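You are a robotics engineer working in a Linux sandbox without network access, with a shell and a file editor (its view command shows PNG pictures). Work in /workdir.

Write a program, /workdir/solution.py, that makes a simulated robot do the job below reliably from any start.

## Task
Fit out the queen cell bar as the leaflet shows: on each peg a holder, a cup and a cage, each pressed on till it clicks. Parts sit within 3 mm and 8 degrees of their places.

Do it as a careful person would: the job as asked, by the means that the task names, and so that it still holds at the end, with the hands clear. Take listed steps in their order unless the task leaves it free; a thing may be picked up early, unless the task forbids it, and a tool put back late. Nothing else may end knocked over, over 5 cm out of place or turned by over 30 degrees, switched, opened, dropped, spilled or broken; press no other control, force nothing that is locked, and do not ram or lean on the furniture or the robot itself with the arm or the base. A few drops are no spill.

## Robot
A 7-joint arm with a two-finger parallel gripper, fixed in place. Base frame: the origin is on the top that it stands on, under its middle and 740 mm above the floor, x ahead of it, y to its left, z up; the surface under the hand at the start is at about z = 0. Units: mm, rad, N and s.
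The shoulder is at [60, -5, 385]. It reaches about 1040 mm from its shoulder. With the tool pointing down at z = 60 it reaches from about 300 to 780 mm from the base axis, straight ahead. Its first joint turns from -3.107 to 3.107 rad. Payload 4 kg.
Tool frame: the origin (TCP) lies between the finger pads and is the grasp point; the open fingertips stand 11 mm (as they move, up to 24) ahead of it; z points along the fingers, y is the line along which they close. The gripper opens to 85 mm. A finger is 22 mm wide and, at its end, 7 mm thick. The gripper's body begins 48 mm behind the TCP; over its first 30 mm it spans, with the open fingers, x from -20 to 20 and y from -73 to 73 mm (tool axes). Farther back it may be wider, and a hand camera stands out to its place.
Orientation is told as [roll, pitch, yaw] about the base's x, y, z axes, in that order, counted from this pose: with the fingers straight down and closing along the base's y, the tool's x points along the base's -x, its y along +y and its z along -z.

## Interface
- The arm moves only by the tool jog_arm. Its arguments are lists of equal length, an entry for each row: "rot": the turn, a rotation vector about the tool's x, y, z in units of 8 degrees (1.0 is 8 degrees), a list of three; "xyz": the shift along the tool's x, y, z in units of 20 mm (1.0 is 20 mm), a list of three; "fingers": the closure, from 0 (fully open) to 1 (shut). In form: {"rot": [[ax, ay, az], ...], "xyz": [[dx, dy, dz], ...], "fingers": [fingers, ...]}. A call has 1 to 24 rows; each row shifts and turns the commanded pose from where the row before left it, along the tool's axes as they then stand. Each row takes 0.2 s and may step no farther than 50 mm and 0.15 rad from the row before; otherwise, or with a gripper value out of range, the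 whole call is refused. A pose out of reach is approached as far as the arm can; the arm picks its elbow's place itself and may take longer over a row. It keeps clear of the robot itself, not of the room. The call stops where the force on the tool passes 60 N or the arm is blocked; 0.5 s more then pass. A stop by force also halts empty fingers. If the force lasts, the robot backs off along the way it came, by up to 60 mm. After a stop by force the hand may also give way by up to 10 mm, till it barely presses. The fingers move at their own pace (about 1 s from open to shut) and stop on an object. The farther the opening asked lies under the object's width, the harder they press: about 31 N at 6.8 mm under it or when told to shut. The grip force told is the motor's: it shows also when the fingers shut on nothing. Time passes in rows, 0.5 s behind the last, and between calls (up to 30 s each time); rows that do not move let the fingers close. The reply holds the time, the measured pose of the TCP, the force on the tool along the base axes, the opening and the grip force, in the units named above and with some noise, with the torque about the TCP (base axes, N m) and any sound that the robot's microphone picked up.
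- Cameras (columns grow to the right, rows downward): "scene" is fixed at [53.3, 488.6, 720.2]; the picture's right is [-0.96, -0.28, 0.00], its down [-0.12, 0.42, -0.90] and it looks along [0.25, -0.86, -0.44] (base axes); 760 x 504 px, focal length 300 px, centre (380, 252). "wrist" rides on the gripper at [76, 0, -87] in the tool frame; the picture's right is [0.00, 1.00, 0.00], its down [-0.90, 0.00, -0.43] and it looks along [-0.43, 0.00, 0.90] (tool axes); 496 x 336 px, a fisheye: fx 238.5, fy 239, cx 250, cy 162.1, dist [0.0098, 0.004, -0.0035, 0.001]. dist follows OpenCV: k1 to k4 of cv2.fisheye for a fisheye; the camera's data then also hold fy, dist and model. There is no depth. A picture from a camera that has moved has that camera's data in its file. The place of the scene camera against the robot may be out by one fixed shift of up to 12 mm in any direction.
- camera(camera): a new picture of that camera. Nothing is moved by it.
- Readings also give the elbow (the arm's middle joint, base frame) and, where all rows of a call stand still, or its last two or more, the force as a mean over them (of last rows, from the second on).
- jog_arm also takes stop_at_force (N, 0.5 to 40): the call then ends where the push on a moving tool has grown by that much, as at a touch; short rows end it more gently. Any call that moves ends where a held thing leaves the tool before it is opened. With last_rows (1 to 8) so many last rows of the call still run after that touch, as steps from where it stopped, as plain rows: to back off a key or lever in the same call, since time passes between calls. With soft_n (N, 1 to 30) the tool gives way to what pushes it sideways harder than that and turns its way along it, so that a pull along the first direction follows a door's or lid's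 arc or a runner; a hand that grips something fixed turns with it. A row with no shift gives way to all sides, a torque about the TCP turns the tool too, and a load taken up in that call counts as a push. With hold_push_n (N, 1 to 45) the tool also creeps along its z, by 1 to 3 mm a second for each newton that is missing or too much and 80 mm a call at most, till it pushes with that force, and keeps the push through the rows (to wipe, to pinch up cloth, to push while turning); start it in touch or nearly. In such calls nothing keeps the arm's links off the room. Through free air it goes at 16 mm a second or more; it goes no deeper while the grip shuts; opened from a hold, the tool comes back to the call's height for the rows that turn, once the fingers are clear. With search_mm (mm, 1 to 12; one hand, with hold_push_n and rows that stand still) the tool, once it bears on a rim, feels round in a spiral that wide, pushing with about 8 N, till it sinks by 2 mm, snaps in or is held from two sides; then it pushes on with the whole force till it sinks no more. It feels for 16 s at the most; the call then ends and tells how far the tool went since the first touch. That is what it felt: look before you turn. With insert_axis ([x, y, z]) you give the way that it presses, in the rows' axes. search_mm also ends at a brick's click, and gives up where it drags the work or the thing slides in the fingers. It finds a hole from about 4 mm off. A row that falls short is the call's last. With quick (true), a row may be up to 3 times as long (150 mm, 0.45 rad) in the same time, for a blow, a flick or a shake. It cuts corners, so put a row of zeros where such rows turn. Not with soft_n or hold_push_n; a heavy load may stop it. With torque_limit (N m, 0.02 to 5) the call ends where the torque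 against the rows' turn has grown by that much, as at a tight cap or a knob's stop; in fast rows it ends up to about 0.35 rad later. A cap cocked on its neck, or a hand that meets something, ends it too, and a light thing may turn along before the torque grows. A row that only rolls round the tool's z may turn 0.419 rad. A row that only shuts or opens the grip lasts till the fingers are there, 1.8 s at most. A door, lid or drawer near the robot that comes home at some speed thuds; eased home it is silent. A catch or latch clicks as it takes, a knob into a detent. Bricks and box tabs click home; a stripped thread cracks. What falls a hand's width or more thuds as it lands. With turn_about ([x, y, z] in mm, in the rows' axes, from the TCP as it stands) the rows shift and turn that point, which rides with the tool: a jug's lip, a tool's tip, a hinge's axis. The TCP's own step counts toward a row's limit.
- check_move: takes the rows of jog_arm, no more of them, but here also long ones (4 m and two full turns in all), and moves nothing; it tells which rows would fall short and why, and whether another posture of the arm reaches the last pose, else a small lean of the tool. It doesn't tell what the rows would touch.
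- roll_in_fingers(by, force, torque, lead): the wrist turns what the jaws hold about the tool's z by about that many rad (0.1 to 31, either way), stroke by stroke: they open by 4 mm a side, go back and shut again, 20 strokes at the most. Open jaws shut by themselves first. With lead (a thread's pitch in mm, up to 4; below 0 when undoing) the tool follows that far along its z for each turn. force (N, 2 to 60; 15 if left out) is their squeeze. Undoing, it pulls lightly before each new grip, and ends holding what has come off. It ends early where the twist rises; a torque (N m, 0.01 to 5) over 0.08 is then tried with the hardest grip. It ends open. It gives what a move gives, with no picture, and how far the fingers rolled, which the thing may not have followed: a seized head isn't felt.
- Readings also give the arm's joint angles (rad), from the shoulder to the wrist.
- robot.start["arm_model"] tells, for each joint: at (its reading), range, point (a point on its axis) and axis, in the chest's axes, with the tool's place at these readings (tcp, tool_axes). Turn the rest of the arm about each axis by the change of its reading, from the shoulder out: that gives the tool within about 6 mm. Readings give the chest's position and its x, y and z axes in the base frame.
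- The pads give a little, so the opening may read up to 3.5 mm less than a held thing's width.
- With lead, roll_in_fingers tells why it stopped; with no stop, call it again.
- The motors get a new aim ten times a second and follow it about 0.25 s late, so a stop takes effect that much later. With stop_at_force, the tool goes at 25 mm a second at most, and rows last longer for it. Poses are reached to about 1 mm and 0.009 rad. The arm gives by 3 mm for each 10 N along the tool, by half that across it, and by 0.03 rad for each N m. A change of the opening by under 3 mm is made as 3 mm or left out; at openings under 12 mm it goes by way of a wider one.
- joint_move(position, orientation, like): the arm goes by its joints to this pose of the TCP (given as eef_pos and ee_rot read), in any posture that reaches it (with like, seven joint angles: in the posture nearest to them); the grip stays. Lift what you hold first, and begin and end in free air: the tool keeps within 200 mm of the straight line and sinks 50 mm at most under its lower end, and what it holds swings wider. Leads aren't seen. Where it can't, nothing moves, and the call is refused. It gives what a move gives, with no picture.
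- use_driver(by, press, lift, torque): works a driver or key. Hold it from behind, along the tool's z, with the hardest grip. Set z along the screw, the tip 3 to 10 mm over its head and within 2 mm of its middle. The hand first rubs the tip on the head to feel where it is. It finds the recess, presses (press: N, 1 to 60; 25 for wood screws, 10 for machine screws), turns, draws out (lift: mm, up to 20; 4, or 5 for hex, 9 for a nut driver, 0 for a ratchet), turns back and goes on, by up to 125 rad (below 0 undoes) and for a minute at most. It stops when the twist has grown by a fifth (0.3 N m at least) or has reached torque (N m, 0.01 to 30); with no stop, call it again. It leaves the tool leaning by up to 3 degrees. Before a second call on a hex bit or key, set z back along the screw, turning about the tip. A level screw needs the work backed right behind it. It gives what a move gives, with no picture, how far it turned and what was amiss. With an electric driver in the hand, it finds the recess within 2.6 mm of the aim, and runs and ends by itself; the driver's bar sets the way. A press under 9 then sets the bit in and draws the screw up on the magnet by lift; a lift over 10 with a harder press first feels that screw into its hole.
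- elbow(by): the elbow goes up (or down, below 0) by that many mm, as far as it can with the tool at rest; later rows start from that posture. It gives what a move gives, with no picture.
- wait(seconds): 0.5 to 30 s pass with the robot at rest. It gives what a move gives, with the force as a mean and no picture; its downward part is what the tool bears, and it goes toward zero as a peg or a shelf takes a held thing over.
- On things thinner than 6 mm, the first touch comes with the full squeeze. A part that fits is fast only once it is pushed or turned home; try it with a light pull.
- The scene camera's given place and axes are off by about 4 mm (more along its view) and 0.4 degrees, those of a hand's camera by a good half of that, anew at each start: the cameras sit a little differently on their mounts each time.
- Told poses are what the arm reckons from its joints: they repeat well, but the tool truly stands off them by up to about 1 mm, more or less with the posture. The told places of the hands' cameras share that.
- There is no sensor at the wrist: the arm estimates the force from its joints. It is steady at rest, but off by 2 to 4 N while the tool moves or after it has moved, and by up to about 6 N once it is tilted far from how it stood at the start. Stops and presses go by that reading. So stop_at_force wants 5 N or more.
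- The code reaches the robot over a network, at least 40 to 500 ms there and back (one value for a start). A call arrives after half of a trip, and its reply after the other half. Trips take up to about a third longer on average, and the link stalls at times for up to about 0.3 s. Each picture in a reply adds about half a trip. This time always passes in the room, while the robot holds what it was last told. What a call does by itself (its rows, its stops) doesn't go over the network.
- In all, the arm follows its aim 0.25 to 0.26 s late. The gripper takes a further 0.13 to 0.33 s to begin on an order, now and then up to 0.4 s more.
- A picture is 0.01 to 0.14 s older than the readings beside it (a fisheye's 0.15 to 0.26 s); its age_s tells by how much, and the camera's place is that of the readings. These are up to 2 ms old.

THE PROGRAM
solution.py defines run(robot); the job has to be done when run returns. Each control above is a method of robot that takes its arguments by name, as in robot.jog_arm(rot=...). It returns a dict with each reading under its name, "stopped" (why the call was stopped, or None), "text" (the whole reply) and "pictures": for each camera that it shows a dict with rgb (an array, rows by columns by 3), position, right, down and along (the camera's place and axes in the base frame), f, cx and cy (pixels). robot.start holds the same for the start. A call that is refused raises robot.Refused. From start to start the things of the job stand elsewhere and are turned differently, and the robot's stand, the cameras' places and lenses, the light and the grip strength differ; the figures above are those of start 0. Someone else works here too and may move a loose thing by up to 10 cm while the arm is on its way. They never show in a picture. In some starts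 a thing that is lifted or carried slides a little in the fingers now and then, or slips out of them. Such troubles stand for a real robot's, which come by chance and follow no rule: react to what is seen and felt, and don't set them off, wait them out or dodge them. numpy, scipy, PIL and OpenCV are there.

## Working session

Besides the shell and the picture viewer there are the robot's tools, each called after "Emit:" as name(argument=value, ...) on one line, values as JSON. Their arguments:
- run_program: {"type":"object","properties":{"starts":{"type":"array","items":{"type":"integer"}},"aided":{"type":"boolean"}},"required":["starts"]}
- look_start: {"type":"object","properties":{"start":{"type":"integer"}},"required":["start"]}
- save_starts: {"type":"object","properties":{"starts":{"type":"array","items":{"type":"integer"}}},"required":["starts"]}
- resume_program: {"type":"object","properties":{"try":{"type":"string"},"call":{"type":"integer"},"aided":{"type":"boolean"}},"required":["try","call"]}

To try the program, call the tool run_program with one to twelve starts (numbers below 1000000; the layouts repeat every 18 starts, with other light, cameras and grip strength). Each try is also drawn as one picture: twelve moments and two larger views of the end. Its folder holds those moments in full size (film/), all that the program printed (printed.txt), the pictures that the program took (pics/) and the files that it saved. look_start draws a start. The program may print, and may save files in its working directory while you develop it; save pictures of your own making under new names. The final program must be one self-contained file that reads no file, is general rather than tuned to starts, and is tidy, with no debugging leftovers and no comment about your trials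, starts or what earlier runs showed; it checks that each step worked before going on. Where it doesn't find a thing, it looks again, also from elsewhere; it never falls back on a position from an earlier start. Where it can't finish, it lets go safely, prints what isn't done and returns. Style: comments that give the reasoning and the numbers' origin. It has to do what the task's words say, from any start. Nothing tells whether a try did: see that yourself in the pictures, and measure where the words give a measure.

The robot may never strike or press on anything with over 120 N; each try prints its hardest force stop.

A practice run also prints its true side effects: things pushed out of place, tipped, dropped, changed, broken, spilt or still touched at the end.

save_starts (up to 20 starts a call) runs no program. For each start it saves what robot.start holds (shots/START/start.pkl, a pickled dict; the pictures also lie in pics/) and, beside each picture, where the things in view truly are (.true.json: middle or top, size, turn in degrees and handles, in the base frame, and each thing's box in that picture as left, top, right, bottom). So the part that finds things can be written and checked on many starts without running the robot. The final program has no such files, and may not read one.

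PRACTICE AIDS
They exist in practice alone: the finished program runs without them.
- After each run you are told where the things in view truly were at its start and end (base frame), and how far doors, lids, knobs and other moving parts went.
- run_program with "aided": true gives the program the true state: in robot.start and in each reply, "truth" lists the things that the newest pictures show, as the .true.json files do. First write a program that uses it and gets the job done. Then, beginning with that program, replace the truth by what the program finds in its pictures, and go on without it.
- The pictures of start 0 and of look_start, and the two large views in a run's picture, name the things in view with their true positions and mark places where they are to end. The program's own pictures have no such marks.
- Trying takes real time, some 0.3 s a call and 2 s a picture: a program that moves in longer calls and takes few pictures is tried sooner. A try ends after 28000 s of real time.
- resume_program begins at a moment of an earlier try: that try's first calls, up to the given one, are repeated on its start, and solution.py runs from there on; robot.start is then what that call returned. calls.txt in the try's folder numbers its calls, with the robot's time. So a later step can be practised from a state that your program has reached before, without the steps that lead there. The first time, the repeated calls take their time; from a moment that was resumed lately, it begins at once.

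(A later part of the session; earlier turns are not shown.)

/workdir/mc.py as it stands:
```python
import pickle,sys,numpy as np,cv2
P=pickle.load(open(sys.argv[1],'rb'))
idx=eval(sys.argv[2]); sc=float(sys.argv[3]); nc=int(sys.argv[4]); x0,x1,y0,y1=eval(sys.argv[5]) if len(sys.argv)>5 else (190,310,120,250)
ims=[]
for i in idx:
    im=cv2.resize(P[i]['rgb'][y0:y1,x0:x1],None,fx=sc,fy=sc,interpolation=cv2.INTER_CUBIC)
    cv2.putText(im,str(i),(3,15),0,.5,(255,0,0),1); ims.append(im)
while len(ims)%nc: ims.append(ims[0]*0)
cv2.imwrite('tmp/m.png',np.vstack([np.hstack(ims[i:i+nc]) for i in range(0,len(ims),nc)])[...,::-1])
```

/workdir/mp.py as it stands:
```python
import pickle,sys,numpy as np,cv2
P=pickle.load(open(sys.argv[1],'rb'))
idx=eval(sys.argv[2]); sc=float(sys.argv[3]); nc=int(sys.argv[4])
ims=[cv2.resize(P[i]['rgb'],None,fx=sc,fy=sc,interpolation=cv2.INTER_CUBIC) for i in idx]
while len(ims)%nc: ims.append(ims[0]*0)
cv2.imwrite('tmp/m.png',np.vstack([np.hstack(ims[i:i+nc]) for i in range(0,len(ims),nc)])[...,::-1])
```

Emit:
run_program(starts=[0,1,2,3,4,5,6,7,8], aided=true)

```text
start 0: the program ran to its end; ended at 43 s after 26 calls; force stops 0; side effects: none; picture: runs/006_start0/film.png
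truly, at the start (base frame, mm): cup holder middle [733.0, 55.0, 10.0], turned 11.0 degrees; cell cup middle [457.0, -27.0, 9.0], turned -177.0 degrees; roller cage middle [580.0, 245.0, 36.0], turned -145.0 degrees; cup holder middle [573.0, -95.0, 10.0], turned 79.0 degrees; cell cup middle [337.0, 168.0, 9.0], turned -147.0 degrees; roller cage middle [277.0, -24.0, 36.0], turned -58.0 degrees; cup holder middle [753.0, -161.0, 10.0], turned 99.0 degrees; cell cup middle [591.0, -21.0, 9.0], turned 2.0 degrees; roller cage middle [393.0, 130.0, 36.0], turned -149.0 degrees; cup holder middle [620.0, -90.0, 10.0], turned 119.0 degrees; cell cup middle [377.0, -75.0, 9.0], turned 54.0 degrees; roller cage middle [457.0, 15.0, 36.0], turned -81.0 degrees; cell bar leaflet middle [497.0, -254.0, 133.0], turned -176.0 degrees
truly, at the end (base frame, mm): cup holder middle [733.0, 55.0, 10.0], turned 11.0 degrees; cell cup middle [457.0, -27.0, 9.0], turned -177.0 degrees; roller cage middle [580.0, 245.0, 36.0], turned -145.0 degrees; cup holder middle [573.0, -95.0, 10.0], turned 79.0 degrees; cell cup middle [337.0, 168.0, 9.0], turned -147.0 degrees; roller cage middle [277.0, -24.0, 36.0], turned -58.0 degrees; cup holder middle [753.0, -161.0, 10.0], turned 99.0 degrees; cell cup middle [591.0, -21.0, 9.0], turned 2.0 degrees; roller cage middle [393.0, 130.0, 36.0], turned -149.0 degrees; cup holder middle [620.0, -90.0, 10.0], turned 119.0 degrees; cell cup middle [377.0, -75.0, 9.0], turned 54.0 degrees; roller cage middle [457.0, 15.0, 36.0], turned -81.0 degrees; cell bar leaflet middle [497.0, -254.0, 133.0], turned -176.0 degrees; grafting tool middle [99.0, -210.0, 4.0], turned -156.0 degrees
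737, 0.002, 1.019, -0.171]
pic 1 []
go [330.   72.5 240. ] eef_pos: [330.4, 72.4, 240.5] | wrist_force: [1.4, -1.5, -0.2] | mean force: [0.99, -1.5, -0.17] | torque: [0.01, 0.2, 0.01] | opening: 85.3 | finger_force: 0.1
[0.225, 0.204, -0.037, 2.269, 0.01, 0.667, -0.271]
pic 2 []
go [370.  122.5 260. ] eef_pos: [369.9, 122.5, 260.8] | wrist_force: [0.1, -0.9, 0.2] | mean force: [0.15, -0.91, 0.12] | torque: [-0.08, -0.16, 0.02] | opening: 85.3 | finger_force: 0.1
[0.572, 0.262, 0.244, 2.094, -0.087, 0.792, -1.841]
pic 3 []
go [470.   82.5 120. ] eef_pos: [469.5, 82.5, 120.7] | wrist_force: [-0.7, -1.4, 0.9] | mean force: [-0.34, -1.2, 0.44] | torque: [0.0, -0.06, 0.21] | opening: 85.3 | finger_force: 0.0
[0.312, 0.696, 0.168, 1.962, -0.227, 0.497, -1.548]
pic 4 []
go [630.  122.5 260. ] eef_pos: [630.0, 123.2, 260.3] | wrist_force: [-1.8, -0.8, 1.6] | mean force: [-0.87, -1.08, 1.69] | torque: [-0.14, -0.22, 0.04] | opening: 85.3 | finger_force: 0.0
[0.337, 0.768, 0.25, 1.199, -0.185, 1.194, -1.651]
pic 5 []
go [720.   72.5 260. ] eef_pos: [720.5, 73.4, 260.2] | wrist_force: [-0.3, -1.7, 1.0] | mean force: [-0.3, -1.38, 1.17] | torque: [0.01, -0.08, 0.15] | opening: 85.3 | finger_force: 0.0
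[0.072, 0.714, -0.106, 1.391, 0.201, 0.651, -0.269]
pic 6 []
go [520.   72.5 120. ] eef_pos: [519.6, 73.1, 120.5] | wrist_force: [1.3, -1.5, 0.9] | mean force: [0.94, -1.53, 0.75] | torque: [0.15, 0.11, 0.01] | opening: 85.3 | finger_force: 0.2
[0.061, 0.768, -0.147, 1.784, 0.185, 0.606, -0.319]
pic 7 []
go [440.   72.5 120. ] eef_pos: [440.3, 72.6, 121.1] | wrist_force: [-0.1, -1.9, 0.4] | mean force: [-0.32, -1.64, 0.27] | torque: [0.2, 0.04, 0.02] | opening: 85.3 | finger_force: 0.1
[0.099, 0.667, -0.124, 2.054, 0.19, 0.433, -0.372]
pic 8 []
go [530.   62.5 120. ] eef_pos: [529.5, 63.2, 120.7] | wrist_force: [-0.1, -0.9, -0.1] | mean force: [-0.2, -0.81, 0.23] | torque: [-0.28, -0.18, 0.16] | opening: 85.3 | finger_force: 0.1
[-0.225, 0.866, -0.574, 1.74, 0.665, 0.74, 0.874]
pic 9 []
go [630.   22.5 260. ] eef_pos: [630.0, 22.9, 260.3] | wrist_force: [0.1, -0.8, 0.1] | mean force: [0.29, -0.99, 0.67] | torque: [0.03, -0.03, -0.02] | opening: 85.3 | finger_force: 0.1
[-0.286, 0.84, -0.675, 1.229, 0.518, 1.243, 1.183]
pic 10 []
go [370.   22.5 260. ] eef_pos: [370.0, 22.5, 260.3] | wrist_force: [1.5, -0.2, 0.8] | mean force: [0.81, -0.31, 0.51] | torque: [-0.03, 0.12, 0.07] | opening: 85.3 | finger_force: 0.1
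[-0.614, 0.339, -0.857, 2.129, 0.354, 0.82, 1.108]
pic 11 []

start 1: the program ran to its end; ended at 47 s after 26 calls; force stops 0; side effects: none; picture: runs/006_start1/film.png
truly, at the start (base frame, mm): cup holder middle [697.0, 62.0, 10.0], turned -112.0 degrees; cell cup middle [741.0, -157.0, 9.0], turned 53.0 degrees; roller cage middle [408.0, -62.0, 36.0], turned -99.0 degrees; cup holder middle [764.0, -81.0, 10.0], turned -72.0 degrees; cell cup middle [319.0, -99.0, 9.0], turned -136.0 degrees; roller cage middle [158.0, -24.0, 36.0], turned 130.0 degrees; cup holder middle [658.0, -63.0, 10.0], turned 58.0 degrees; cell cup middle [473.0, -159.0, 9.0], turned -19.0 degrees; roller cage middle [593.0, -42.0, 36.0], turned -133.0 degrees; cup holder middle [695.0, 6.0, 10.0], turned -173.0 degrees; cell cup middle [356.0, 172.0, 9.0], turned -164.0 degrees; roller cage middle [621.0, 84.0, 36.0], turned 164.0 degrees; cell bar leaflet middle [590.0, -303.0, 133.0], turned -176.0 degrees
truly, at the end (base frame, mm): cup holder middle [697.0, 62.0, 10.0], turned -112.0 degrees; cell cup middle [741.0, -157.0, 9.0], turned 53.0 degrees; roller cage middle [408.0, -62.0, 36.0], turned -99.0 degrees; cup holder middle [764.0, -81.0, 10.0], turned -72.0 degrees; cell cup middle [319.0, -99.0, 9.0], turned -136.0 degrees; roller cage middle [158.0, -24.0, 36.0], turned 130.0 degrees; cup holder middle [658.0, -63.0, 10.0], turned 58.0 degrees; cell cup middle [473.0, -159.0, 9.0], turned -19.0 degrees; roller cage middle [593.0, -42.0, 36.0], turned -133.0 degrees; cup holder middle [695.0, 6.0, 10.0], turned -173.0 degrees; cell cup middle [356.0, 172.0, 9.0], turned -164.0 degrees; roller cage middle [621.0, 84.0, 36.0], turned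 164.0 degrees; cell bar leaflet middle [590.0, -303.0, 133.0], turned -176.0 degrees; grafting tool middle [99.0, -260.0, 4.0], turned -156.0 degrees
74, -0.033, 1.761, 0.021, 1.007, -0.079]
pic 1 []
go [327.5  25.  240. ] eef_pos: [328.0, 24.4, 239.0] | wrist_force: [0.3, -1.5, -1.0] | mean force: [0.45, -1.5, -1.08] | torque: [0.11, -0.02, 0.37] | opening: 85.2 | finger_force: 0.1
[0.047, 0.188, -0.051, 2.3, 0.023, 0.653, -0.117]
pic 2 []
go [367.5  75.  260. ] eef_pos: [368.0, 74.4, 259.0] | wrist_force: [0.1, -1.4, -0.1] | mean force: [0.15, -1.42, -0.05] | torque: [0.23, -0.04, 0.13] | opening: 85.2 | finger_force: 0.1
[0.405, 0.232, 0.202, 2.143, -0.063, 0.77, -1.731]
pic 3 []
go [467.5  35.  120. ] eef_pos: [467.9, 34.6, 119.6] | wrist_force: [0.9, -0.5, 1.3] | mean force: [1.35, -0.57, 0.86] | torque: [-0.03, 0.14, 0.24] | opening: 85.2 | finger_force: 0.0
[0.18, 0.689, 0.14, 1.99, -0.192, 0.473, -1.471]
pic 4 []
go [627.5  75.  260. ] eef_pos: [627.7, 75.2, 260.0] | wrist_force: [1.4, -0.7, -0.4] | mean force: [1.56, -0.52, -0.03] | torque: [0.0, 0.03, 0.19] | opening: 85.2 | finger_force: 0.2
[0.244, 0.744, 0.22, 1.248, -0.159, 1.166, -1.588]
pic 5 []
go [717.5  25.  260. ] eef_pos: [718.0, 25.1, 260.8] | wrist_force: [0.8, 0.3, 0.7] | mean force: [0.99, -0.08, 0.76] | torque: [0.06, 0.2, 0.28] | opening: 85.2 | finger_force: 0.1
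[-0.045, 0.702, -0.159, 1.419, 0.215, 0.634, -0.202]
pic 6 []
go [517.5  25.  120. ] eef_pos: [518.0, 25.1, 120.0] | wrist_force: [1.9, -0.2, -0.1] | mean force: [1.48, -0.04, -0.26] | torque: [0.12, 0.33, 0.18] | opening: 85.2 | finger_force: 0.0
[-0.047, 0.757, -0.148, 1.815, 0.19, 0.578, -0.218]
pic 7 []
go [437.5  25.  120. ] eef_pos: [438.3, 24.5, 119.8] | wrist_force: [0.9, -0.9, -0.2] | mean force: [0.55, -0.93, -0.3] | torque: [0.09, 0.08, 0.09] | opening: 85.2 | finger_force: 0.1
[-0.028, 0.66, -0.126, 2.087, 0.201, 0.4, -0.253]
pic 8 []
go [527.5  15.  120. ] eef_pos: [528.0, 14.6, 119.8] | wrist_force: [0.9, -1.5, -0.1] | mean force: [0.79, -1.41, -0.15] | torque: [0.19, 0.1, 0.13] | opening: 85.2 | finger_force: 0.0
[-0.335, 0.859, -0.579, 1.766, 0.681, 0.723, 0.96]
pic 9 []
go [627.5 -25.  260. ] eef_pos: [627.6, -24.5, 260.5] | wrist_force: [0.8, 0.3, 0.8] | mean force: [1.03, 0.14, 1.05] | torque: [-0.23, -0.16, 0.05] | opening: 85.2 | finger_force: 0.1
[-0.389, 0.841, -0.709, 1.246, 0.541, 1.239, 1.25]
pic 10 []
go [367.5 -25.  260. ] eef_pos: [367.3, -24.9, 259.2] | wrist_force: [1.0, 0.0, 0.3] | mean force: [0.7, 0.28, 0.31] | torque: [0.04, 0.09, 0.04] | opening: 85.2 | finger_force: 0.1
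[-0.803, 0.344, -0.897, 2.142, 0.375, 0.812, 1.244]
pic 11 []

start 2: the program ran to its end; ended at 49 s after 26 calls; force stops 0; side effects: none; picture: runs/006_start2/film.png
truly, at the start (base frame, mm): cup holder middle [473.0, 85.0, 10.0], turned -118.0 degrees; cell cup middle [396.0, 25.0, 9.0], turned -126.0 degrees; roller cage middle [372.0, -162.0, 36.0], turned -167.0 degrees; cup holder middle [487.0, -172.0, 10.0], turned -55.0 degrees; cell cup middle [766.0, -54.0, 9.0], turned 133.0 degrees; roller cage middle [249.0, -59.0, 36.0], turned 129.0 degrees; cup holder middle [666.0, -174.0, 10.0], turned 152.0 degrees; cell cup middle [490.0, 19.0, 9.0], turned -16.0 degrees; roller cage middle [563.0, -83.0, 36.0], turned -171.0 degrees; cup holder middle [655.0, -12.0, 10.0], turned 113.0 degrees; cell cup middle [540.0, 82.0, 9.0], turned 45.0 degrees; roller cage middle [164.0, -41.0, 36.0], turned 114.0 degrees; cell bar leaflet middle [508.0, -352.0, 133.0], turned -179.0 degrees; grafting tool middle [49.0, -310.0, 4.0], turned -156.0 degrees
truly, at the end (base frame, mm): cup holder middle [473.0, 85.0, 10.0], turned -118.0 degrees; cell cup middle [396.0, 25.0, 9.0], turned -126.0 degrees; roller cage middle [372.0, -162.0, 36.0], turned -167.0 degrees; cup holder middle [487.0, -172.0, 10.0], turned -55.0 degrees; cell cup middle [766.0, -54.0, 9.0], turned 133.0 degrees; roller cage middle [249.0, -59.0, 36.0], turned 129.0 degrees; cup holder middle [666.0, -174.0, 10.0], turned 152.0 degrees; cell cup middle [490.0, 19.0, 9.0], turned -16.0 degrees; roller cage middle [563.0, -83.0, 36.0], turned -171.0 degrees; cup holder middle [655.0, -12.0, 10.0], turned 113.0 degrees; cell cup middle [540.0, 82.0, 9.0], turned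 45.0 degrees; roller cage middle [164.0, -41.0, 36.0], turned 114.0 degrees; cell bar leaflet middle [508.0, -352.0, 133.0], turned -179.0 degrees; grafting tool middle [49.0, -310.0, 4.0], turned -156.0 degrees
.963, 0.113]
pic 1 []
go [280.  -37.5 240. ] eef_pos: [280.9, -38.4, 240.1] | wrist_force: [-1.8, 1.2, 0.9] | mean force: [-1.85, 0.79, 0.71] | torque: [-0.12, -0.41, 0.06] | opening: 85.1 | finger_force: 0.0
[-0.164, 0.094, 0.017, 2.419, -0.005, 0.632, 0.19]
pic 2 []
go [320.   12.5 260. ] eef_pos: [320.2, 12.3, 260.0] | wrist_force: [-0.7, 0.5, 1.6] | mean force: [-0.95, 0.42, 1.66] | torque: [-0.27, -0.22, -0.02] | opening: 85.1 | finger_force: 0.0
[0.133, 0.113, 0.099, 2.293, -0.017, 0.731, -1.585]
pic 3 []
go [420.  -27.5 120. ] eef_pos: [420.0, -27.7, 119.8] | wrist_force: [-0.9, 1.2, 0.7] | mean force: [-0.39, 1.03, 0.44] | torque: [-0.12, -0.14, 0.09] | opening: 85.1 | finger_force: 0.0
[-0.031, 0.634, 0.07, 2.15, -0.12, 0.36, -1.365]
pic 4 []
go [580.   12.5 260. ] eef_pos: [580.6, 13.7, 260.4] | wrist_force: [-0.6, 0.7, 0.1] | mean force: [-0.38, 0.73, 0.5] | torque: [-0.08, -0.17, -0.09] | opening: 85.1 | finger_force: 0.0
[0.094, 0.628, 0.115, 1.461, -0.077, 1.058, -1.529]
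pic 5 []
go [670.  -37.5 260. ] eef_pos: [670.3, -35.4, 260.8] | wrist_force: [-1.3, 1.3, 0.2] | mean force: [-0.94, 1.51, 0.05] | torque: [-0.39, -0.2, -0.05] | opening: 85.1 | finger_force: 0.0
[-0.267, 0.625, -0.3, 1.597, 0.283, 0.552, -0.147]
pic 6 []
go [470.  -37.5 120. ] eef_pos: [470.8, -36.6, 120.4] | wrist_force: [-0.3, 1.4, -1.1] | mean force: [-0.46, 1.32, -1.13] | torque: [-0.23, -0.1, 0.03] | opening: 85.1 | finger_force: 0.1
[-0.251, 0.709, -0.232, 1.97, 0.326, 0.496, -0.209]
pic 7 []
go [390.  -37.5 120. ] eef_pos: [390.6, -37.4, 120.5] | wrist_force: [0.7, 0.9, 1.5] | mean force: [0.12, 1.27, 1.67] | torque: [-0.1, 0.17, -0.09] | opening: 85.1 | finger_force: 0.0
[-0.248, 0.62, -0.182, 2.234, 0.358, 0.311, -0.234]
pic 8 []
go [480.  -47.5 120. ] eef_pos: [480.8, -46.9, 120.7] | wrist_force: [-0.5, -0.1, 1.6] | mean force: [-0.53, -0.03, 1.43] | torque: [-0.09, -0.31, -0.05] | opening: 85.1 | finger_force: 0.1
[-0.548, 0.827, -0.658, 1.922, 0.808, 0.675, 0.958]
pic 9 []
go [580.  -87.5 260. ] eef_pos: [580.4, -85.8, 260.6] | wrist_force: [-0.9, -0.2, 0.7] | mean force: [-0.97, -0.3, 1.28] | torque: [-0.03, -0.05, 0.01] | opening: 85.1 | finger_force: 0.0
[-0.597, 0.789, -0.806, 1.415, 0.588, 1.183, 1.293]
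pic 10 []
go [320.  -87.5 260. ] eef_pos: [321.1, -87.1, 259.7] | wrist_force: [-1.4, -0.2, 0.0] | mean force: [-2.14, -0.04, 0.09] | torque: [0.0, -0.37, -0.01] | opening: 85.1 | finger_force: 0.1
[-1.22, 0.319, -1.087, 2.229, 0.401, 0.799, 1.443]
pic 11 []

start 3: the program ran to its end; ended at 45 s after 26 calls; force stops 0; side effects: none; picture: runs/006_start3/film.png
truly, at the start (base frame, mm): cup holder middle [215.0, 515.0, 10.0], turned 63.0 degrees; cell cup middle [501.0, 555.0, 9.0], turned -147.0 degrees; roller cage middle [280.0, 541.0, 36.0], turned 97.0 degrees; cup holder middle [530.0, 531.0, 10.0], turned 130.0 degrees; cell cup middle [299.0, 315.0, 9.0], turned 12.0 degrees; roller cage middle [264.0, 226.0, 36.0], turned 15.0 degrees; cup holder middle [397.0, 401.0, 10.0], turned 175.0 degrees; cell cup middle [333.0, 558.0, 9.0], turned -81.0 degrees; roller cage middle [163.0, 207.0, 36.0], turned 77.0 degrees; cup holder middle [435.0, 545.0, 10.0], turned -23.0 degrees; cell cup middle [225.0, 191.0, 9.0], turned -92.0 degrees; roller cage middle [415.0, 346.0, 36.0], turned 173.0 degrees; cell bar leaflet middle [595.0, 252.0, 133.0], turned -135.0 degrees
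truly, at the end (base frame, mm): cup holder middle [215.0, 515.0, 10.0], turned 63.0 degrees; cell cup middle [501.0, 555.0, 9.0], turned -147.0 degrees; roller cage middle [280.0, 541.0, 36.0], turned 97.0 degrees; cup holder middle [530.0, 531.0, 10.0], turned 130.0 degrees; cell cup middle [299.0, 315.0, 9.0], turned 12.0 degrees; roller cage middle [264.0, 226.0, 36.0], turned 15.0 degrees; cup holder middle [397.0, 401.0, 10.0], turned 175.0 degrees; cell cup middle [333.0, 558.0, 9.0], turned -81.0 degrees; roller cage middle [163.0, 207.0, 36.0], turned 77.0 degrees; cup holder middle [435.0, 545.0, 10.0], turned -23.0 degrees; cell cup middle [225.0, 191.0, 9.0], turned -92.0 degrees; roller cage middle [415.0, 346.0, 36.0], turned 173.0 degrees; cell bar leaflet middle [595.0, 252.0, 133.0], turned -135.0 degrees; grafting tool middle [219.0, -79.0, 4.0], turned -111.0 degrees
232]
pic 1 []
go [181.2 271.2 240. ] eef_pos: [181.3, 271.6, 240.3] | wrist_force: [-0.4, 0.9, 0.6] | mean force: [-0.67, 0.67, 0.4] | torque: [-0.25, -0.08, -0.2] | opening: 85.2 | finger_force: 0.1
[1.066, 0.243, -0.094, 2.218, 0.033, 0.684, -0.349]
pic 2 []
go [170.9 334.3 260. ] eef_pos: [170.8, 334.7, 260.2] | wrist_force: [0.2, -0.6, 1.4] | mean force: [0.29, -0.61, 1.29] | torque: [0.08, 0.05, -0.14] | opening: 85.2 | finger_force: 0.1
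[1.449, 0.3, 0.251, 2.04, -0.101, 0.808, -1.871]
pic 3 []
go [267.5 381.9 120. ] eef_pos: [267.3, 382.0, 120.4] | wrist_force: [-1.6, -0.8, 1.7] | mean force: [-1.16, -0.67, 1.36] | torque: [0.14, -0.38, -0.15] | opening: 85.2 | finger_force: 0.0
[1.187, 0.717, 0.171, 1.906, -0.222, 0.532, -1.599]
pic 4 []
go [344.8 527.6 260. ] eef_pos: [344.4, 528.3, 260.8] | wrist_force: [0.4, -0.7, -0.4] | mean force: [0.46, -0.36, -0.14] | torque: [0.03, -0.09, -0.37] | opening: 85.2 | finger_force: 0.1
[1.185, 0.806, 0.236, 1.119, -0.18, 1.232, -1.693]
pic 5 []
go [442.2 561.  260. ] eef_pos: [441.4, 561.7, 261.9] | wrist_force: [-1.6, 0.8, 0.4] | mean force: [-1.62, 0.89, 0.52] | torque: [-0.15, -0.23, -0.35] | opening: 85.2 | finger_force: 0.1
[0.941, 0.742, -0.112, 1.328, 0.225, 0.684, -0.318]
pic 6 []
go [308.4 412.4 120. ] eef_pos: [307.8, 413.2, 120.6] | wrist_force: [-0.6, 0.6, 0.3] | mean force: [-0.86, 0.61, 0.13] | torque: [-0.07, -0.24, -0.15] | opening: 85.2 | finger_force: 0.0
[0.932, 0.787, -0.148, 1.733, 0.176, 0.627, -0.342]
pic 7 []
go [254.9 352.9 120. ] eef_pos: [254.7, 353.3, 120.1] | wrist_force: [-0.3, 0.4, 0.8] | mean force: [-0.42, 0.15, 0.53] | torque: [-0.05, -0.07, -0.09] | opening: 85.2 | finger_force: 0.0
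[0.972, 0.686, -0.129, 2.009, 0.187, 0.45, -0.401]
pic 8 []
go [322.5 413.1 120. ] eef_pos: [322.2, 413.9, 120.5] | wrist_force: [-1.2, -1.3, 0.6] | mean force: [-1.18, -1.29, 0.69] | torque: [-0.02, -0.31, -0.22] | opening: 85.2 | finger_force: 0.0
[0.661, 0.883, -0.564, 1.688, 0.646, 0.763, 0.867]
pic 9 []
go [419.1 460.7 260. ] eef_pos: [417.9, 461.2, 261.1] | wrist_force: [-1.5, -1.0, 0.3] | mean force: [-1.47, -0.96, 0.72] | torque: [0.1, -0.37, -0.24] | opening: 85.2 | finger_force: 0.1
[0.604, 0.862, -0.663, 1.173, 0.515, 1.264, 1.166]
pic 10 []
go [245.2 267.4 260. ] eef_pos: [244.5, 268.0, 259.6] | wrist_force: [-1.3, -0.6, 0.5] | mean force: [-1.53, -0.69, 0.41] | torque: [-0.09, -0.16, -0.02] | opening: 85.2 | finger_force: 0.0
[0.321, 0.361, -0.819, 2.093, 0.363, 0.827, 1.049]
pic 11 []

start 4: the program ran to its end; ended at 44 s after 26 calls; force stops 0; side effects: none; picture: runs/006_start4/film.png
truly, at the start (base frame, mm): cup holder middle [627.0, -116.0, 10.0], turned 78.0 degrees; roller cage middle [308.0, 39.0, 36.0], turned 12.0 degrees; cup holder middle [544.0, -70.0, 10.0], turned 54.0 degrees; cell cup middle [336.0, -99.0, 9.0], turned 53.0 degrees; roller cage middle [521.0, 101.0, 36.0], turned -174.0 degrees; cup holder middle [690.0, 79.0, 10.0], turned -142.0 degrees; cell cup middle [608.0, -37.0, 9.0], turned -100.0 degrees; roller cage middle [283.0, -130.0, 36.0], turned 31.0 degrees; cup holder middle [717.0, -7.0, 10.0], turned 27.0 degrees; cell cup middle [526.0, -124.0, 9.0], turned 178.0 degrees; roller cage middle [470.0, -118.0, 36.0], turned -29.0 degrees; cell bar leaflet middle [513.0, -315.0, 133.0], turned 178.0 degrees; grafting tool middle [99.0, -260.0, 4.0], turned -156.0 degrees
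truly, at the end (base frame, mm): cup holder middle [627.0, -116.0, 10.0], turned 78.0 degrees; cell cup middle [770.0, -73.0, 9.0], turned -136.0 degrees; roller cage middle [308.0, 39.0, 36.0], turned 12.0 degrees; cup holder middle [544.0, -70.0, 10.0], turned 54.0 degrees; cell cup middle [336.0, -99.0, 9.0], turned 53.0 degrees; roller cage middle [521.0, 101.0, 36.0], turned -174.0 degrees; cup holder middle [690.0, 79.0, 10.0], turned -142.0 degrees; cell cup middle [608.0, -37.0, 9.0], turned -100.0 degrees; roller cage middle [283.0, -130.0, 36.0], turned 31.0 degrees; cup holder middle [717.0, -7.0, 10.0], turned 27.0 degrees; cell cup middle [526.0, -124.0, 9.0], turned 178.0 degrees; roller cage middle [470.0, -118.0, 36.0], turned -29.0 degrees; cell bar leaflet middle [513.0, -315.0, 133.0], turned 178.0 degrees; grafting tool middle [99.0, -260.0, 4.0], turned -156.0 degrees
, 1.752, 0.016, 1.005, -0.037]
pic 1 []
go [332.5  12.5 240. ] eef_pos: [333.4, 12.3, 239.9] | wrist_force: [1.4, 0.4, 0.8] | mean force: [1.22, 0.48, 0.64] | torque: [0.03, 0.11, -0.23] | opening: 85.0 | finger_force: 0.1
[0.005, 0.19, -0.042, 2.293, 0.017, 0.651, -0.058]
pic 2 []
go [372.5  62.5 260. ] eef_pos: [373.1, 62.0, 260.5] | wrist_force: [0.9, -2.1, -0.5] | mean force: [0.73, -1.97, -0.47] | torque: [0.4, -0.06, -0.24] | opening: 85.0 | finger_force: 0.1
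[0.372, 0.232, 0.216, 2.136, -0.072, 0.775, -1.679]
pic 3 []
go [472.5  22.5 120. ] eef_pos: [473.0, 22.6, 120.4] | wrist_force: [-0.3, 0.5, 1.0] | mean force: [0.14, 0.43, 0.67] | torque: [-0.02, -0.11, -0.14] | opening: 85.0 | finger_force: 0.1
[0.155, 0.691, 0.148, 1.977, -0.206, 0.483, -1.428]
pic 4 []
go [632.5  62.5 260. ] eef_pos: [632.7, 63.1, 260.9] | wrist_force: [0.8, 0.6, 1.3] | mean force: [0.66, 0.31, 1.47] | torque: [-0.04, 0.03, -0.3] | opening: 85.0 | finger_force: 0.1
[0.225, 0.749, 0.23, 1.232, -0.169, 1.175, -1.559]
pic 5 []
go [722.5  12.5 260. ] eef_pos: [722.9, 13.8, 262.5] | wrist_force: [0.3, -0.1, 0.0] | mean force: [0.45, -0.11, 0.01] | torque: [-0.13, -0.05, -0.22] | opening: 85.0 | finger_force: 0.1
[-0.068, 0.707, -0.157, 1.405, 0.192, 0.637, -0.161]
pic 6 []
go [522.5  12.5 120. ] eef_pos: [523.0, 12.8, 120.9] | wrist_force: [0.5, -0.7, 0.9] | mean force: [0.45, -0.79, 0.54] | torque: [0.13, -0.03, -0.23] | opening: 85.0 | finger_force: 0.1
[-0.086, 0.763, -0.166, 1.798, 0.204, 0.592, -0.202]
pic 7 []
go [442.5  12.5 120. ] eef_pos: [443.5, 12.7, 120.3] | wrist_force: [3.0, 0.6, 1.7] | mean force: [2.37, 0.36, 1.51] | torque: [0.04, 0.33, -0.23] | opening: 85.0 | finger_force: 0.1
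[-0.073, 0.665, -0.141, 2.072, 0.216, 0.412, -0.234]
pic 8 []
go [532.5   2.5 120. ] eef_pos: [533.5, 3.1, 121.0] | wrist_force: [-0.5, 0.1, 0.2] | mean force: [-0.42, 0.03, 0.2] | torque: [-0.01, -0.09, -0.36] | opening: 85.0 | finger_force: 0.1
[-0.358, 0.864, -0.576, 1.747, 0.665, 0.73, 1.002]
pic 9 []
go [632.5 -37.5 260. ] eef_pos: [632.5, -36.4, 261.1] | wrist_force: [0.4, -0.6, 1.4] | mean force: [0.31, -1.11, 1.64] | torque: [0.1, -0.17, -0.35] | opening: 85.0 | finger_force: 0.1
[-0.391, 0.843, -0.679, 1.222, 0.517, 1.243, 1.292]
pic 10 []
go [372.5 -37.5 260. ] eef_pos: [373.0, -37.6, 259.4] | wrist_force: [1.0, -1.5, 0.7] | mean force: [0.73, -1.27, 0.66] | torque: [0.37, 0.0, -0.37] | opening: 85.0 | finger_force: 0.0
[-0.81, 0.349, -0.859, 2.122, 0.361, 0.813, 1.3]
pic 11 []

start 5: the program ran to its end; ended at 44 s after 26 calls; force stops 0; side effects: none; picture: runs/006_start5/film.png
truly, at the start (base frame, mm): cup holder middle [616.0, -51.0, 10.0], turned 169.0 degrees; cell cup middle [684.0, 35.0, 9.0], turned -125.0 degrees; roller cage middle [461.0, 214.0, 36.0], turned 135.0 degrees; cup holder middle [809.0, 124.0, 10.0], turned 2.0 degrees; cell cup middle [514.0, 235.0, 9.0], turned 135.0 degrees; roller cage middle [193.0, 221.0, 36.0], turned -94.0 degrees; cup holder middle [737.0, 181.0, 10.0], turned -45.0 degrees; cell cup middle [446.0, -75.0, 9.0], turned -143.0 degrees; roller cage middle [293.0, 159.0, 36.0], turned 145.0 degrees; cup holder middle [696.0, -66.0, 10.0], turned -90.0 degrees; cell cup middle [431.0, 343.0, 9.0], turned 18.0 degrees; roller cage middle [490.0, 291.0, 36.0], turned -73.0 degrees; cell bar leaflet middle [447.0, -221.0, 133.0], turned -179.0 degrees
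truly, at the end (base frame, mm): cup holder middle [616.0, -51.0, 10.0], turned 169.0 degrees; cell cup middle [684.0, 35.0, 9.0], turned -125.0 degrees; roller cage middle [461.0, 214.0, 36.0], turned 135.0 degrees; cup holder middle [809.0, 124.0, 10.0], turned 2.0 degrees; cell cup middle [514.0, 235.0, 9.0], turned 135.0 degrees; roller cage middle [193.0, 221.0, 36.0], turned -94.0 degrees; cup holder middle [737.0, 181.0, 10.0], turned -45.0 degrees; cell cup middle [446.0, -75.0, 9.0], turned -143.0 degrees; roller cage middle [293.0, 159.0, 36.0], turned 145.0 degrees; cup holder middle [696.0, -66.0, 10.0], turned -90.0 degrees; cell cup middle [431.0, 343.0, 9.0], turned 18.0 degrees; roller cage middle [490.0, 291.0, 36.0], turned -73.0 degrees; cell bar leaflet middle [447.0, -221.0, 133.0], turned -179.0 degrees; grafting tool middle [99.0, -160.0, 4.0], turned -156.0 degrees
, -0.272]
pic 1 []
go [327.5 120.  240. ] eef_pos: [327.4, 120.1, 240.4] | wrist_force: [-1.5, 0.8, -1.0] | mean force: [-1.77, 1.39, -0.36] | torque: [-0.11, -0.18, 0.13] | opening: 85.2 | finger_force: 0.0
[0.389, 0.23, -0.033, 2.234, 0.014, 0.677, -0.438]
pic 2 []
go [367.5 170.  260. ] eef_pos: [368.1, 170.1, 261.0] | wrist_force: [-2.4, 1.2, 0.4] | mean force: [-2.67, 1.1, 0.38] | torque: [-0.18, -0.54, 0.07] | opening: 85.2 | finger_force: 0.1
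[0.726, 0.298, 0.279, 2.042, -0.108, 0.812, -1.955]
pic 3 []
go [467.5 130.  120. ] eef_pos: [467.8, 129.9, 120.2] | wrist_force: [-1.5, 0.4, 0.4] | mean force: [-1.32, 0.38, -0.32] | torque: [0.05, -0.27, 0.25] | opening: 85.2 | finger_force: 0.0
[0.44, 0.71, 0.192, 1.93, -0.251, 0.518, -1.644]
pic 4 []
go [627.5 170.  260. ] eef_pos: [627.7, 169.4, 261.1] | wrist_force: [-2.1, 1.2, -1.2] | mean force: [-1.94, 0.83, -0.74] | torque: [-0.19, -0.39, -0.1] | opening: 85.2 | finger_force: 0.1
[0.422, 0.791, 0.274, 1.157, -0.204, 1.216, -1.726]
pic 5 []
go [717.5 120.  260. ] eef_pos: [717.9, 119.0, 260.9] | wrist_force: [-1.8, 3.2, 1.8] | mean force: [-1.55, 2.74, 1.44] | torque: [-0.46, -0.02, -0.06] | opening: 85.2 | finger_force: 0.2
[0.173, 0.721, -0.079, 1.372, 0.229, 0.667, -0.375]
pic 6 []
go [517.5 120.  120. ] eef_pos: [517.8, 119.9, 120.7] | wrist_force: [-2.5, 2.2, 0.0] | mean force: [-2.48, 1.79, -0.12] | torque: [-0.16, -0.32, 0.12] | opening: 85.2 | finger_force: 0.0
[0.171, 0.775, -0.126, 1.759, 0.155, 0.616, -0.393]
pic 7 []
go [437.5 120.  120. ] eef_pos: [438.1, 120.1, 120.8] | wrist_force: [-1.8, 0.9, 0.5] | mean force: [-1.97, 0.88, 0.22] | torque: [-0.09, -0.29, -0.03] | opening: 85.2 | finger_force: 0.0
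[0.23, 0.677, -0.105, 2.026, 0.155, 0.443, -0.457]
pic 8 []
go [527.5 110.  120. ] eef_pos: [527.7, 110.1, 120.5] | wrist_force: [-2.6, 1.7, 0.1] | mean force: [-2.38, 1.16, 0.1] | torque: [-0.43, -0.58, -0.13] | opening: 85.2 | finger_force: 0.1
[-0.117, 0.869, -0.559, 1.721, 0.642, 0.74, 0.798]
pic 9 []
go [627.5  70.  260. ] eef_pos: [627.3, 70.0, 261.0] | wrist_force: [-1.7, 1.0, -0.4] | mean force: [-1.87, 0.65, -0.06] | torque: [-0.04, -0.18, -0.06] | opening: 85.2 | finger_force: 0.1
[-0.197, 0.834, -0.66, 1.229, 0.501, 1.236, 1.108]
pic 10 []
go [367.5  70.  260. ] eef_pos: [367.8, 70.2, 260.2] | wrist_force: [-2.6, 1.0, -0.4] | mean force: [-2.74, 1.02, 0.02] | torque: [-0.3, -0.47, 0.14] | opening: 85.2 | finger_force: 0.1
[-0.443, 0.34, -0.829, 2.119, 0.344, 0.815, 0.969]
pic 11 []

start 6: the program ran to its end; ended at 53 s after 26 calls; force stops 0; side effects: none; picture: runs/006_start6/film.png
truly, at the start (base frame, mm): cup holder middle [695.0, 38.0, 10.0], turned -175.0 degrees; cell cup middle [573.0, -118.0, 9.0], turned -81.0 degrees; roller cage middle [435.0, 120.0, 36.0], turned -97.0 degrees; cup holder middle [540.0, -14.0, 10.0], turned 128.0 degrees; cell cup middle [408.0, 12.0, 9.0], turned -28.0 degrees; roller cage middle [207.0, 2.0, 36.0], turned 85.0 degrees; cup holder middle [742.0, -114.0, 10.0], turned 133.0 degrees; cell cup middle [689.0, 128.0, 9.0], turned -3.0 degrees; roller cage middle [506.0, 119.0, 36.0], turned -46.0 degrees; cup holder middle [630.0, -62.0, 10.0], turned -170.0 degrees; cell cup middle [465.0, -36.0, 9.0], turned -32.0 degrees; roller cage middle [290.0, 7.0, 36.0], turned 30.0 degrees; cell bar leaflet middle [486.0, -294.0, 133.0], turned -180.0 degrees; bee candy tin middle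 [870.0, -250.0, 30.0], turned 168.0 degrees
truly, at the end (base frame, mm): cup holder middle [695.0, 38.0, 10.0], turned -175.0 degrees; cell cup middle [573.0, -118.0, 9.0], turned -81.0 degrees; roller cage middle [435.0, 120.0, 36.0], turned -97.0 degrees; cup holder middle [540.0, -14.0, 10.0], turned 128.0 degrees; cell cup middle [408.0, 12.0, 9.0], turned -28.0 degrees; roller cage middle [207.0, 2.0, 36.0], turned 85.0 degrees; cup holder middle [742.0, -114.0, 10.0], turned 133.0 degrees; cell cup middle [689.0, 128.0, 9.0], turned -3.0 degrees; roller cage middle [506.0, 119.0, 36.0], turned -46.0 degrees; cup holder middle [630.0, -62.0, 10.0], turned -170.0 degrees; cell cup middle [465.0, -36.0, 9.0], turned -32.0 degrees; roller cage middle [290.0, 7.0, 36.0], turned 30.0 degrees; cell bar leaflet middle [486.0, -294.0, 133.0], turned -180.0 degrees; grafting tool middle [49.0, -210.0, 4.0], turned -156.0 degrees
, -0.01, 0.962, -0.169]
pic 1 []
go [277.5  70.  240. ] eef_pos: [277.5, 68.6, 241.5] | wrist_force: [0.7, 0.1, 0.6] | mean force: [0.34, 0.17, 0.39] | torque: [0.09, 0.24, 0.04] | opening: 85.1 | finger_force: 0.0
[0.281, 0.098, -0.021, 2.407, 0.003, 0.635, -0.302]
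pic 2 []
go [317.5 120.  260. ] eef_pos: [317.0, 118.8, 261.3] | wrist_force: [-0.8, -0.9, 0.6] | mean force: [-0.82, -0.82, 0.4] | torque: [0.12, -0.03, -0.11] | opening: 85.1 | finger_force: 0.0
[0.543, 0.161, 0.126, 2.229, -0.024, 0.754, -1.962]
pic 3 []
go [417.5  80.  120. ] eef_pos: [417.0, 79.7, 121.2] | wrist_force: [-0.3, -1.3, 0.7] | mean force: [-0.12, -0.97, 0.43] | torque: [0.2, 0.11, 0.06] | opening: 85.1 | finger_force: 0.1
[0.283, 0.637, 0.089, 2.131, -0.134, 0.379, -1.648]
pic 4 []
go [577.5 120.  260. ] eef_pos: [577.2, 120.0, 260.6] | wrist_force: [-0.1, -0.9, -0.2] | mean force: [-0.05, -0.79, 0.21] | torque: [0.12, 0.11, 0.05] | opening: 85.1 | finger_force: 0.1
[0.298, 0.648, 0.122, 1.422, -0.082, 1.077, -1.723]
pic 5 []
go [667.5  70.  260. ] eef_pos: [667.3, 71.4, 260.2] | wrist_force: [-0.4, -0.4, -0.8] | mean force: [-0.42, -0.42, -0.68] | torque: [0.18, 0.13, 0.06] | opening: 85.1 | finger_force: 0.0
[0.003, 0.62, -0.216, 1.588, 0.339, 0.576, -0.403]
pic 6 []
go [467.5  70.  120. ] eef_pos: [467.1, 70.2, 120.9] | wrist_force: [0.1, 0.2, 1.5] | mean force: [-0.06, -0.12, 0.96] | torque: [-0.05, 0.15, -0.03] | opening: 85.1 | finger_force: 0.1
[0.009, 0.71, -0.23, 1.962, 0.318, 0.506, -0.459]
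pic 7 []
go [387.5  70.  120. ] eef_pos: [386.9, 69.2, 121.1] | wrist_force: [0.3, 0.7, -0.8] | mean force: [-0.11, 0.51, -0.64] | torque: [-0.14, 0.14, 0.18] | opening: 85.1 | finger_force: 0.0
[0.075, 0.62, -0.178, 2.222, 0.333, 0.326, -0.532]
pic 8 []
go [477.5  60.  120. ] eef_pos: [476.6, 59.5, 120.5] | wrist_force: [-0.5, -0.4, 1.6] | mean force: [-0.67, -0.38, 1.33] | torque: [0.13, 0.12, 0.04] | opening: 85.1 | finger_force: 0.0
[-0.29, 0.824, -0.651, 1.927, 0.799, 0.672, 0.707]
pic 9 []
go [577.5  20.  260. ] eef_pos: [577.3, 20.5, 260.6] | wrist_force: [-1.5, 0.3, 0.3] | mean force: [-1.28, 0.07, 0.61] | torque: [-0.15, -0.04, 0.09] | opening: 85.1 | finger_force: 0.0
[-0.414, 0.778, -0.829, 1.45, 0.597, 1.176, 1.072]
pic 10 []
go [317.5  20.  260. ] eef_pos: [317.9, 18.7, 260.6] | wrist_force: [-0.5, -0.4, -0.6] | mean force: [-0.34, -0.16, -0.4] | torque: [0.01, 0.12, 0.05] | opening: 85.1 | finger_force: 0.1
[-0.873, 0.271, -1.11, 2.267, 0.351, 0.784, 1.098]
pic 11 []

start 7: the program ran to its end; ended at 42 s after 26 calls; force stops 0; side effects: none; picture: runs/006_start7/film.png
truly, at the start (base frame, mm): cup holder middle [495.0, -163.0, 10.0], turned -73.0 degrees; cell cup middle [627.0, 73.0, 9.0], turned 139.0 degrees; roller cage middle [199.0, 22.0, 36.0], turned 9.0 degrees; cup holder middle [484.0, 106.0, 10.0], turned -165.0 degrees; cell cup middle [788.0, -6.0, 9.0], turned 162.0 degrees; roller cage middle [345.0, 207.0, 36.0], turned 48.0 degrees; cup holder middle [636.0, -94.0, 10.0], turned -133.0 degrees; cell cup middle [450.0, -130.0, 9.0], turned -43.0 degrees; roller cage middle [415.0, 149.0, 36.0], turned 161.0 degrees; cup holder middle [773.0, 106.0, 10.0], turned 95.0 degrees; cell cup middle [541.0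, -132.0, 9.0], turned -176.0 degrees; roller cage middle [262.0, 13.0, 36.0], turned -105.0 degrees; cell bar leaflet middle [562.0, -317.0, 133.0], turned 176.0 degrees
truly, at the end (base frame, mm): cup holder middle [495.0, -163.0, 10.0], turned -73.0 degrees; cell cup middle [627.0, 73.0, 9.0], turned 139.0 degrees; roller cage middle [199.0, 22.0, 36.0], turned 9.0 degrees; cup holder middle [484.0, 106.0, 10.0], turned -165.0 degrees; cell cup middle [788.0, -6.0, 9.0], turned 162.0 degrees; roller cage middle [345.0, 207.0, 36.0], turned 48.0 degrees; cup holder middle [636.0, -94.0, 10.0], turned -133.0 degrees; cell cup middle [450.0, -130.0, 9.0], turned -43.0 degrees; roller cage middle [415.0, 149.0, 36.0], turned 161.0 degrees; cup holder middle [773.0, 106.0, 10.0], turned 95.0 degrees; cell cup middle [541.0, -132.0, 9.0], turned -176.0 degrees; roller cage middle [262.0, 13.0, 36.0], turned -105.0 degrees; cell bar leaflet middle [562.0, -317.0, 133.0], turned 176.0 degrees; grafting tool middle [99.0, -260.0, 4.0], turned -156.0 degrees
007, 1.005, -0.07]
pic 1 []
go [325.   32.5 240. ] eef_pos: [325.7, 33.0, 240.6] | wrist_force: [1.9, -0.9, -0.7] | mean force: [1.71, -0.6, -0.43] | torque: [0.3, 0.19, 0.01] | opening: 85.0 | finger_force: 0.0
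[0.094, 0.178, -0.021, 2.306, -0.002, 0.654, -0.115]
pic 2 []
go [365.   82.5 260. ] eef_pos: [365.5, 82.9, 260.9] | wrist_force: [1.6, -1.2, -1.0] | mean force: [1.23, -1.67, -1.08] | torque: [0.1, -0.02, -0.05] | opening: 85.0 | finger_force: 0.0
[0.443, 0.23, 0.222, 2.138, -0.077, 0.782, -1.738]
pic 3 []
go [465.   42.5 120. ] eef_pos: [465.1, 43.3, 120.3] | wrist_force: [0.9, 0.1, 0.8] | mean force: [1.26, -0.53, 0.76] | torque: [-0.01, 0.07, -0.01] | opening: 85.0 | finger_force: 0.0
[0.208, 0.686, 0.152, 1.991, -0.218, 0.482, -1.463]
pic 4 []
go [625.   82.5 260. ] eef_pos: [624.7, 83.3, 260.6] | wrist_force: [0.7, -0.6, -1.0] | mean force: [0.53, -0.74, -0.74] | torque: [0.19, -0.04, 0.0] | opening: 85.0 | finger_force: 0.1
[0.265, 0.742, 0.236, 1.25, -0.176, 1.171, -1.587]
pic 5 []
go [715.   32.5 260. ] eef_pos: [715.7, 34.1, 260.8] | wrist_force: [2.3, -0.4, -0.7] | mean force: [2.2, -0.19, -0.66] | torque: [0.04, 0.26, -0.03] | opening: 85.0 | finger_force: 0.1
[-0.033, 0.696, -0.161, 1.429, 0.218, 0.627, -0.222]
pic 6 []
go [515.   32.5 120. ] eef_pos: [515.3, 33.8, 121.0] | wrist_force: [2.1, -0.7, -0.5] | mean force: [1.81, -0.69, -0.59] | torque: [0.17, 0.32, -0.07] | opening: 85.0 | finger_force: 0.0
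[-0.037, 0.754, -0.157, 1.817, 0.185, 0.581, -0.236]
pic 7 []
go [435.   32.5 120. ] eef_pos: [435.4, 33.6, 120.2] | wrist_force: [1.9, -0.1, 0.2] | mean force: [1.44, -0.3, 0.04] | torque: [0.15, 0.2, 0.02] | opening: 85.0 | finger_force: 0.1
[-0.016, 0.658, -0.133, 2.089, 0.195, 0.403, -0.272]
pic 8 []
go [525.   22.5 120. ] eef_pos: [525.0, 24.1, 120.9] | wrist_force: [0.2, -1.5, 0.9] | mean force: [0.33, -1.42, 0.81] | torque: [0.06, -0.07, -0.04] | opening: 85.0 | finger_force: 0.1
[-0.325, 0.859, -0.59, 1.773, 0.682, 0.724, 0.937]
pic 9 []
go [625.  -17.5 260. ] eef_pos: [624.5, -16.8, 260.4] | wrist_force: [-0.2, -1.4, 0.4] | mean force: [0.14, -1.44, 0.52] | torque: [0.29, -0.18, -0.09] | opening: 85.0 | finger_force: 0.0
[-0.375, 0.833, -0.698, 1.257, 0.527, 1.232, 1.243]
pic 10 []
go [365.  -17.5 260. ] eef_pos: [365.8, -17.0, 260.0] | wrist_force: [1.6, -1.1, -0.5] | mean force: [1.47, -0.88, -0.58] | torque: [0.26, 0.09, -0.05] | opening: 85.0 | finger_force: 0.0
[-0.792, 0.344, -0.913, 2.143, 0.372, 0.817, 1.222]
pic 11 []

start 8: the program ran to its end; ended at 41 s after 26 calls; force stops 0; side effects: none; picture: runs/006_start8/film.png
truly, at the start (base frame, mm): cup holder middle [549.0, -100.0, 10.0], turned -21.0 degrees; cell cup middle [753.0, -72.0, 9.0], turned -164.0 degrees; roller cage middle [303.0, -3.0, 36.0], turned 166.0 degrees; cup holder middle [492.0, -49.0, 10.0], turned 112.0 degrees; cell cup middle [501.0, -164.0, 9.0], turned -96.0 degrees; roller cage middle [441.0, 128.0, 36.0], turned 106.0 degrees; cup holder middle [581.0, 120.0, 10.0], turned 39.0 degrees; cell cup middle [291.0, -44.0, 9.0], turned 176.0 degrees; roller cage middle [483.0, -118.0, 36.0], turned -178.0 degrees; cup holder middle [574.0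, -171.0, 10.0], turned -18.0 degrees; cell cup middle [207.0, -140.0, 9.0], turned -131.0 degrees; roller cage middle [370.0, 63.0, 36.0], turned -67.0 degrees; cell bar leaflet middle [553.0, -306.0, 133.0], turned -178.0 degrees
truly, at the end (base frame, mm): cup holder middle [549.0, -100.0, 10.0], turned -21.0 degrees; cell cup middle [753.0, -72.0, 9.0], turned -164.0 degrees; roller cage middle [303.0, -3.0, 36.0], turned 166.0 degrees; cup holder middle [492.0, -49.0, 10.0], turned 112.0 degrees; roller cage middle [441.0, 128.0, 36.0], turned 106.0 degrees; cup holder middle [581.0, 120.0, 10.0], turned 39.0 degrees; cell cup middle [291.0, -44.0, 9.0], turned 176.0 degrees; roller cage middle [483.0, -118.0, 36.0], turned -178.0 degrees; cup holder middle [574.0, -171.0, 10.0], turned -18.0 degrees; cell cup middle [207.0, -140.0, 9.0], turned -131.0 degrees; roller cage middle [370.0, 63.0, 36.0], turned -67.0 degrees; cell bar leaflet middle [553.0, -306.0, 133.0], turned -178.0 degrees; grafting tool middle [99.0, -260.0, 4.0], turned -156.0 degrees
763, 0.009, 1.005, -0.096]
pic 1 []
go [327.5  35.  240. ] eef_pos: [328.0, 36.6, 239.5] | wrist_force: [-0.2, -0.8, 2.1] | mean force: [-0.25, -0.47, 1.85] | torque: [0.14, -0.13, -0.13] | opening: 85.1 | finger_force: 0.1
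[0.084, 0.187, -0.051, 2.299, 0.012, 0.651, -0.148]
pic 2 []
go [367.5  85.  260. ] eef_pos: [368.4, 85.6, 260.2] | wrist_force: [1.1, -1.4, 1.8] | mean force: [1.08, -1.34, 1.69] | torque: [0.19, 0.02, -0.21] | opening: 85.1 | finger_force: 0.1
[0.442, 0.236, 0.209, 2.133, -0.07, 0.778, -1.761]
pic 3 []
go [467.5  45.  120. ] eef_pos: [468.1, 45.6, 120.5] | wrist_force: [-1.2, -1.7, 0.2] | mean force: [-0.44, -1.09, 0.07] | torque: [0.15, -0.42, -0.16] | opening: 85.1 | finger_force: 0.0
[0.208, 0.688, 0.143, 1.984, -0.201, 0.48, -1.492]
pic 4 []
go [627.5  85.  260. ] eef_pos: [628.0, 85.3, 260.7] | wrist_force: [1.2, -0.2, 2.2] | mean force: [1.27, -0.17, 2.53] | torque: [-0.26, 0.13, 0.06] | opening: 85.1 | finger_force: 0.0
[0.262, 0.747, 0.223, 1.239, -0.166, 1.173, -1.604]
pic 5 []
go [717.5  35.  260. ] eef_pos: [717.9, 35.3, 260.9] | wrist_force: [2.0, 0.1, -0.5] | mean force: [1.9, -0.05, 0.28] | torque: [0.06, 0.24, -0.07] | opening: 85.1 | finger_force: 0.0
[-0.023, 0.702, -0.15, 1.419, 0.211, 0.634, -0.22]
pic 6 []
go [517.5  35.  120. ] eef_pos: [518.0, 36.1, 121.0] | wrist_force: [0.3, -0.4, 1.5] | mean force: [0.21, -0.09, 1.02] | torque: [-0.01, -0.03, 0.03] | opening: 85.1 | finger_force: 0.0
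[-0.04, 0.759, -0.171, 1.813, 0.209, 0.581, -0.265]
pic 7 []
go [437.5  35.  120. ] eef_pos: [438.2, 36.6, 120.0] | wrist_force: [0.0, 0.6, 2.0] | mean force: [0.1, 0.27, 1.67] | torque: [-0.02, -0.09, -0.06] | opening: 85.1 | finger_force: 0.1
[-0.014, 0.661, -0.143, 2.086, 0.22, 0.401, -0.307]
pic 8 []
go [527.5  25.  120. ] eef_pos: [527.8, 26.2, 120.5] | wrist_force: [0.7, 0.9, 1.6] | mean force: [0.71, 0.73, 1.73] | torque: [-0.2, 0.01, -0.13] | opening: 85.1 | finger_force: 0.0
[-0.314, 0.859, -0.581, 1.765, 0.674, 0.723, 0.939]
pic 9 []
go [627.5 -15.  260. ] eef_pos: [627.1, -14.7, 260.7] | wrist_force: [2.3, -0.1, 1.1] | mean force: [1.79, -0.53, 1.75] | torque: [-0.09, 0.17, -0.26] | opening: 85.1 | finger_force: 0.1
[-0.375, 0.84, -0.71, 1.248, 0.536, 1.237, 1.23]
pic 10 []
go [367.5 -15.  260. ] eef_pos: [367.3, -14.0, 259.3] | wrist_force: [-0.1, 1.0, 1.4] | mean force: [-0.34, 0.95, 1.14] | torque: [-0.22, -0.15, -0.02] | opening: 85.1 | finger_force: 0.1
[-0.773, 0.344, -0.899, 2.142, 0.368, 0.812, 1.211]
pic 11 []
```

```bash
cd /workdir
cat >> solution.py <<'E'
import builtins
def print(*a):
    with open('log.txt','a') as f: builtins.print(*a,file=f)
E
python mp.py runs/006_start1/pics.pkl 'range(1,12)' 0.9 4
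```

```text
(no output)
```

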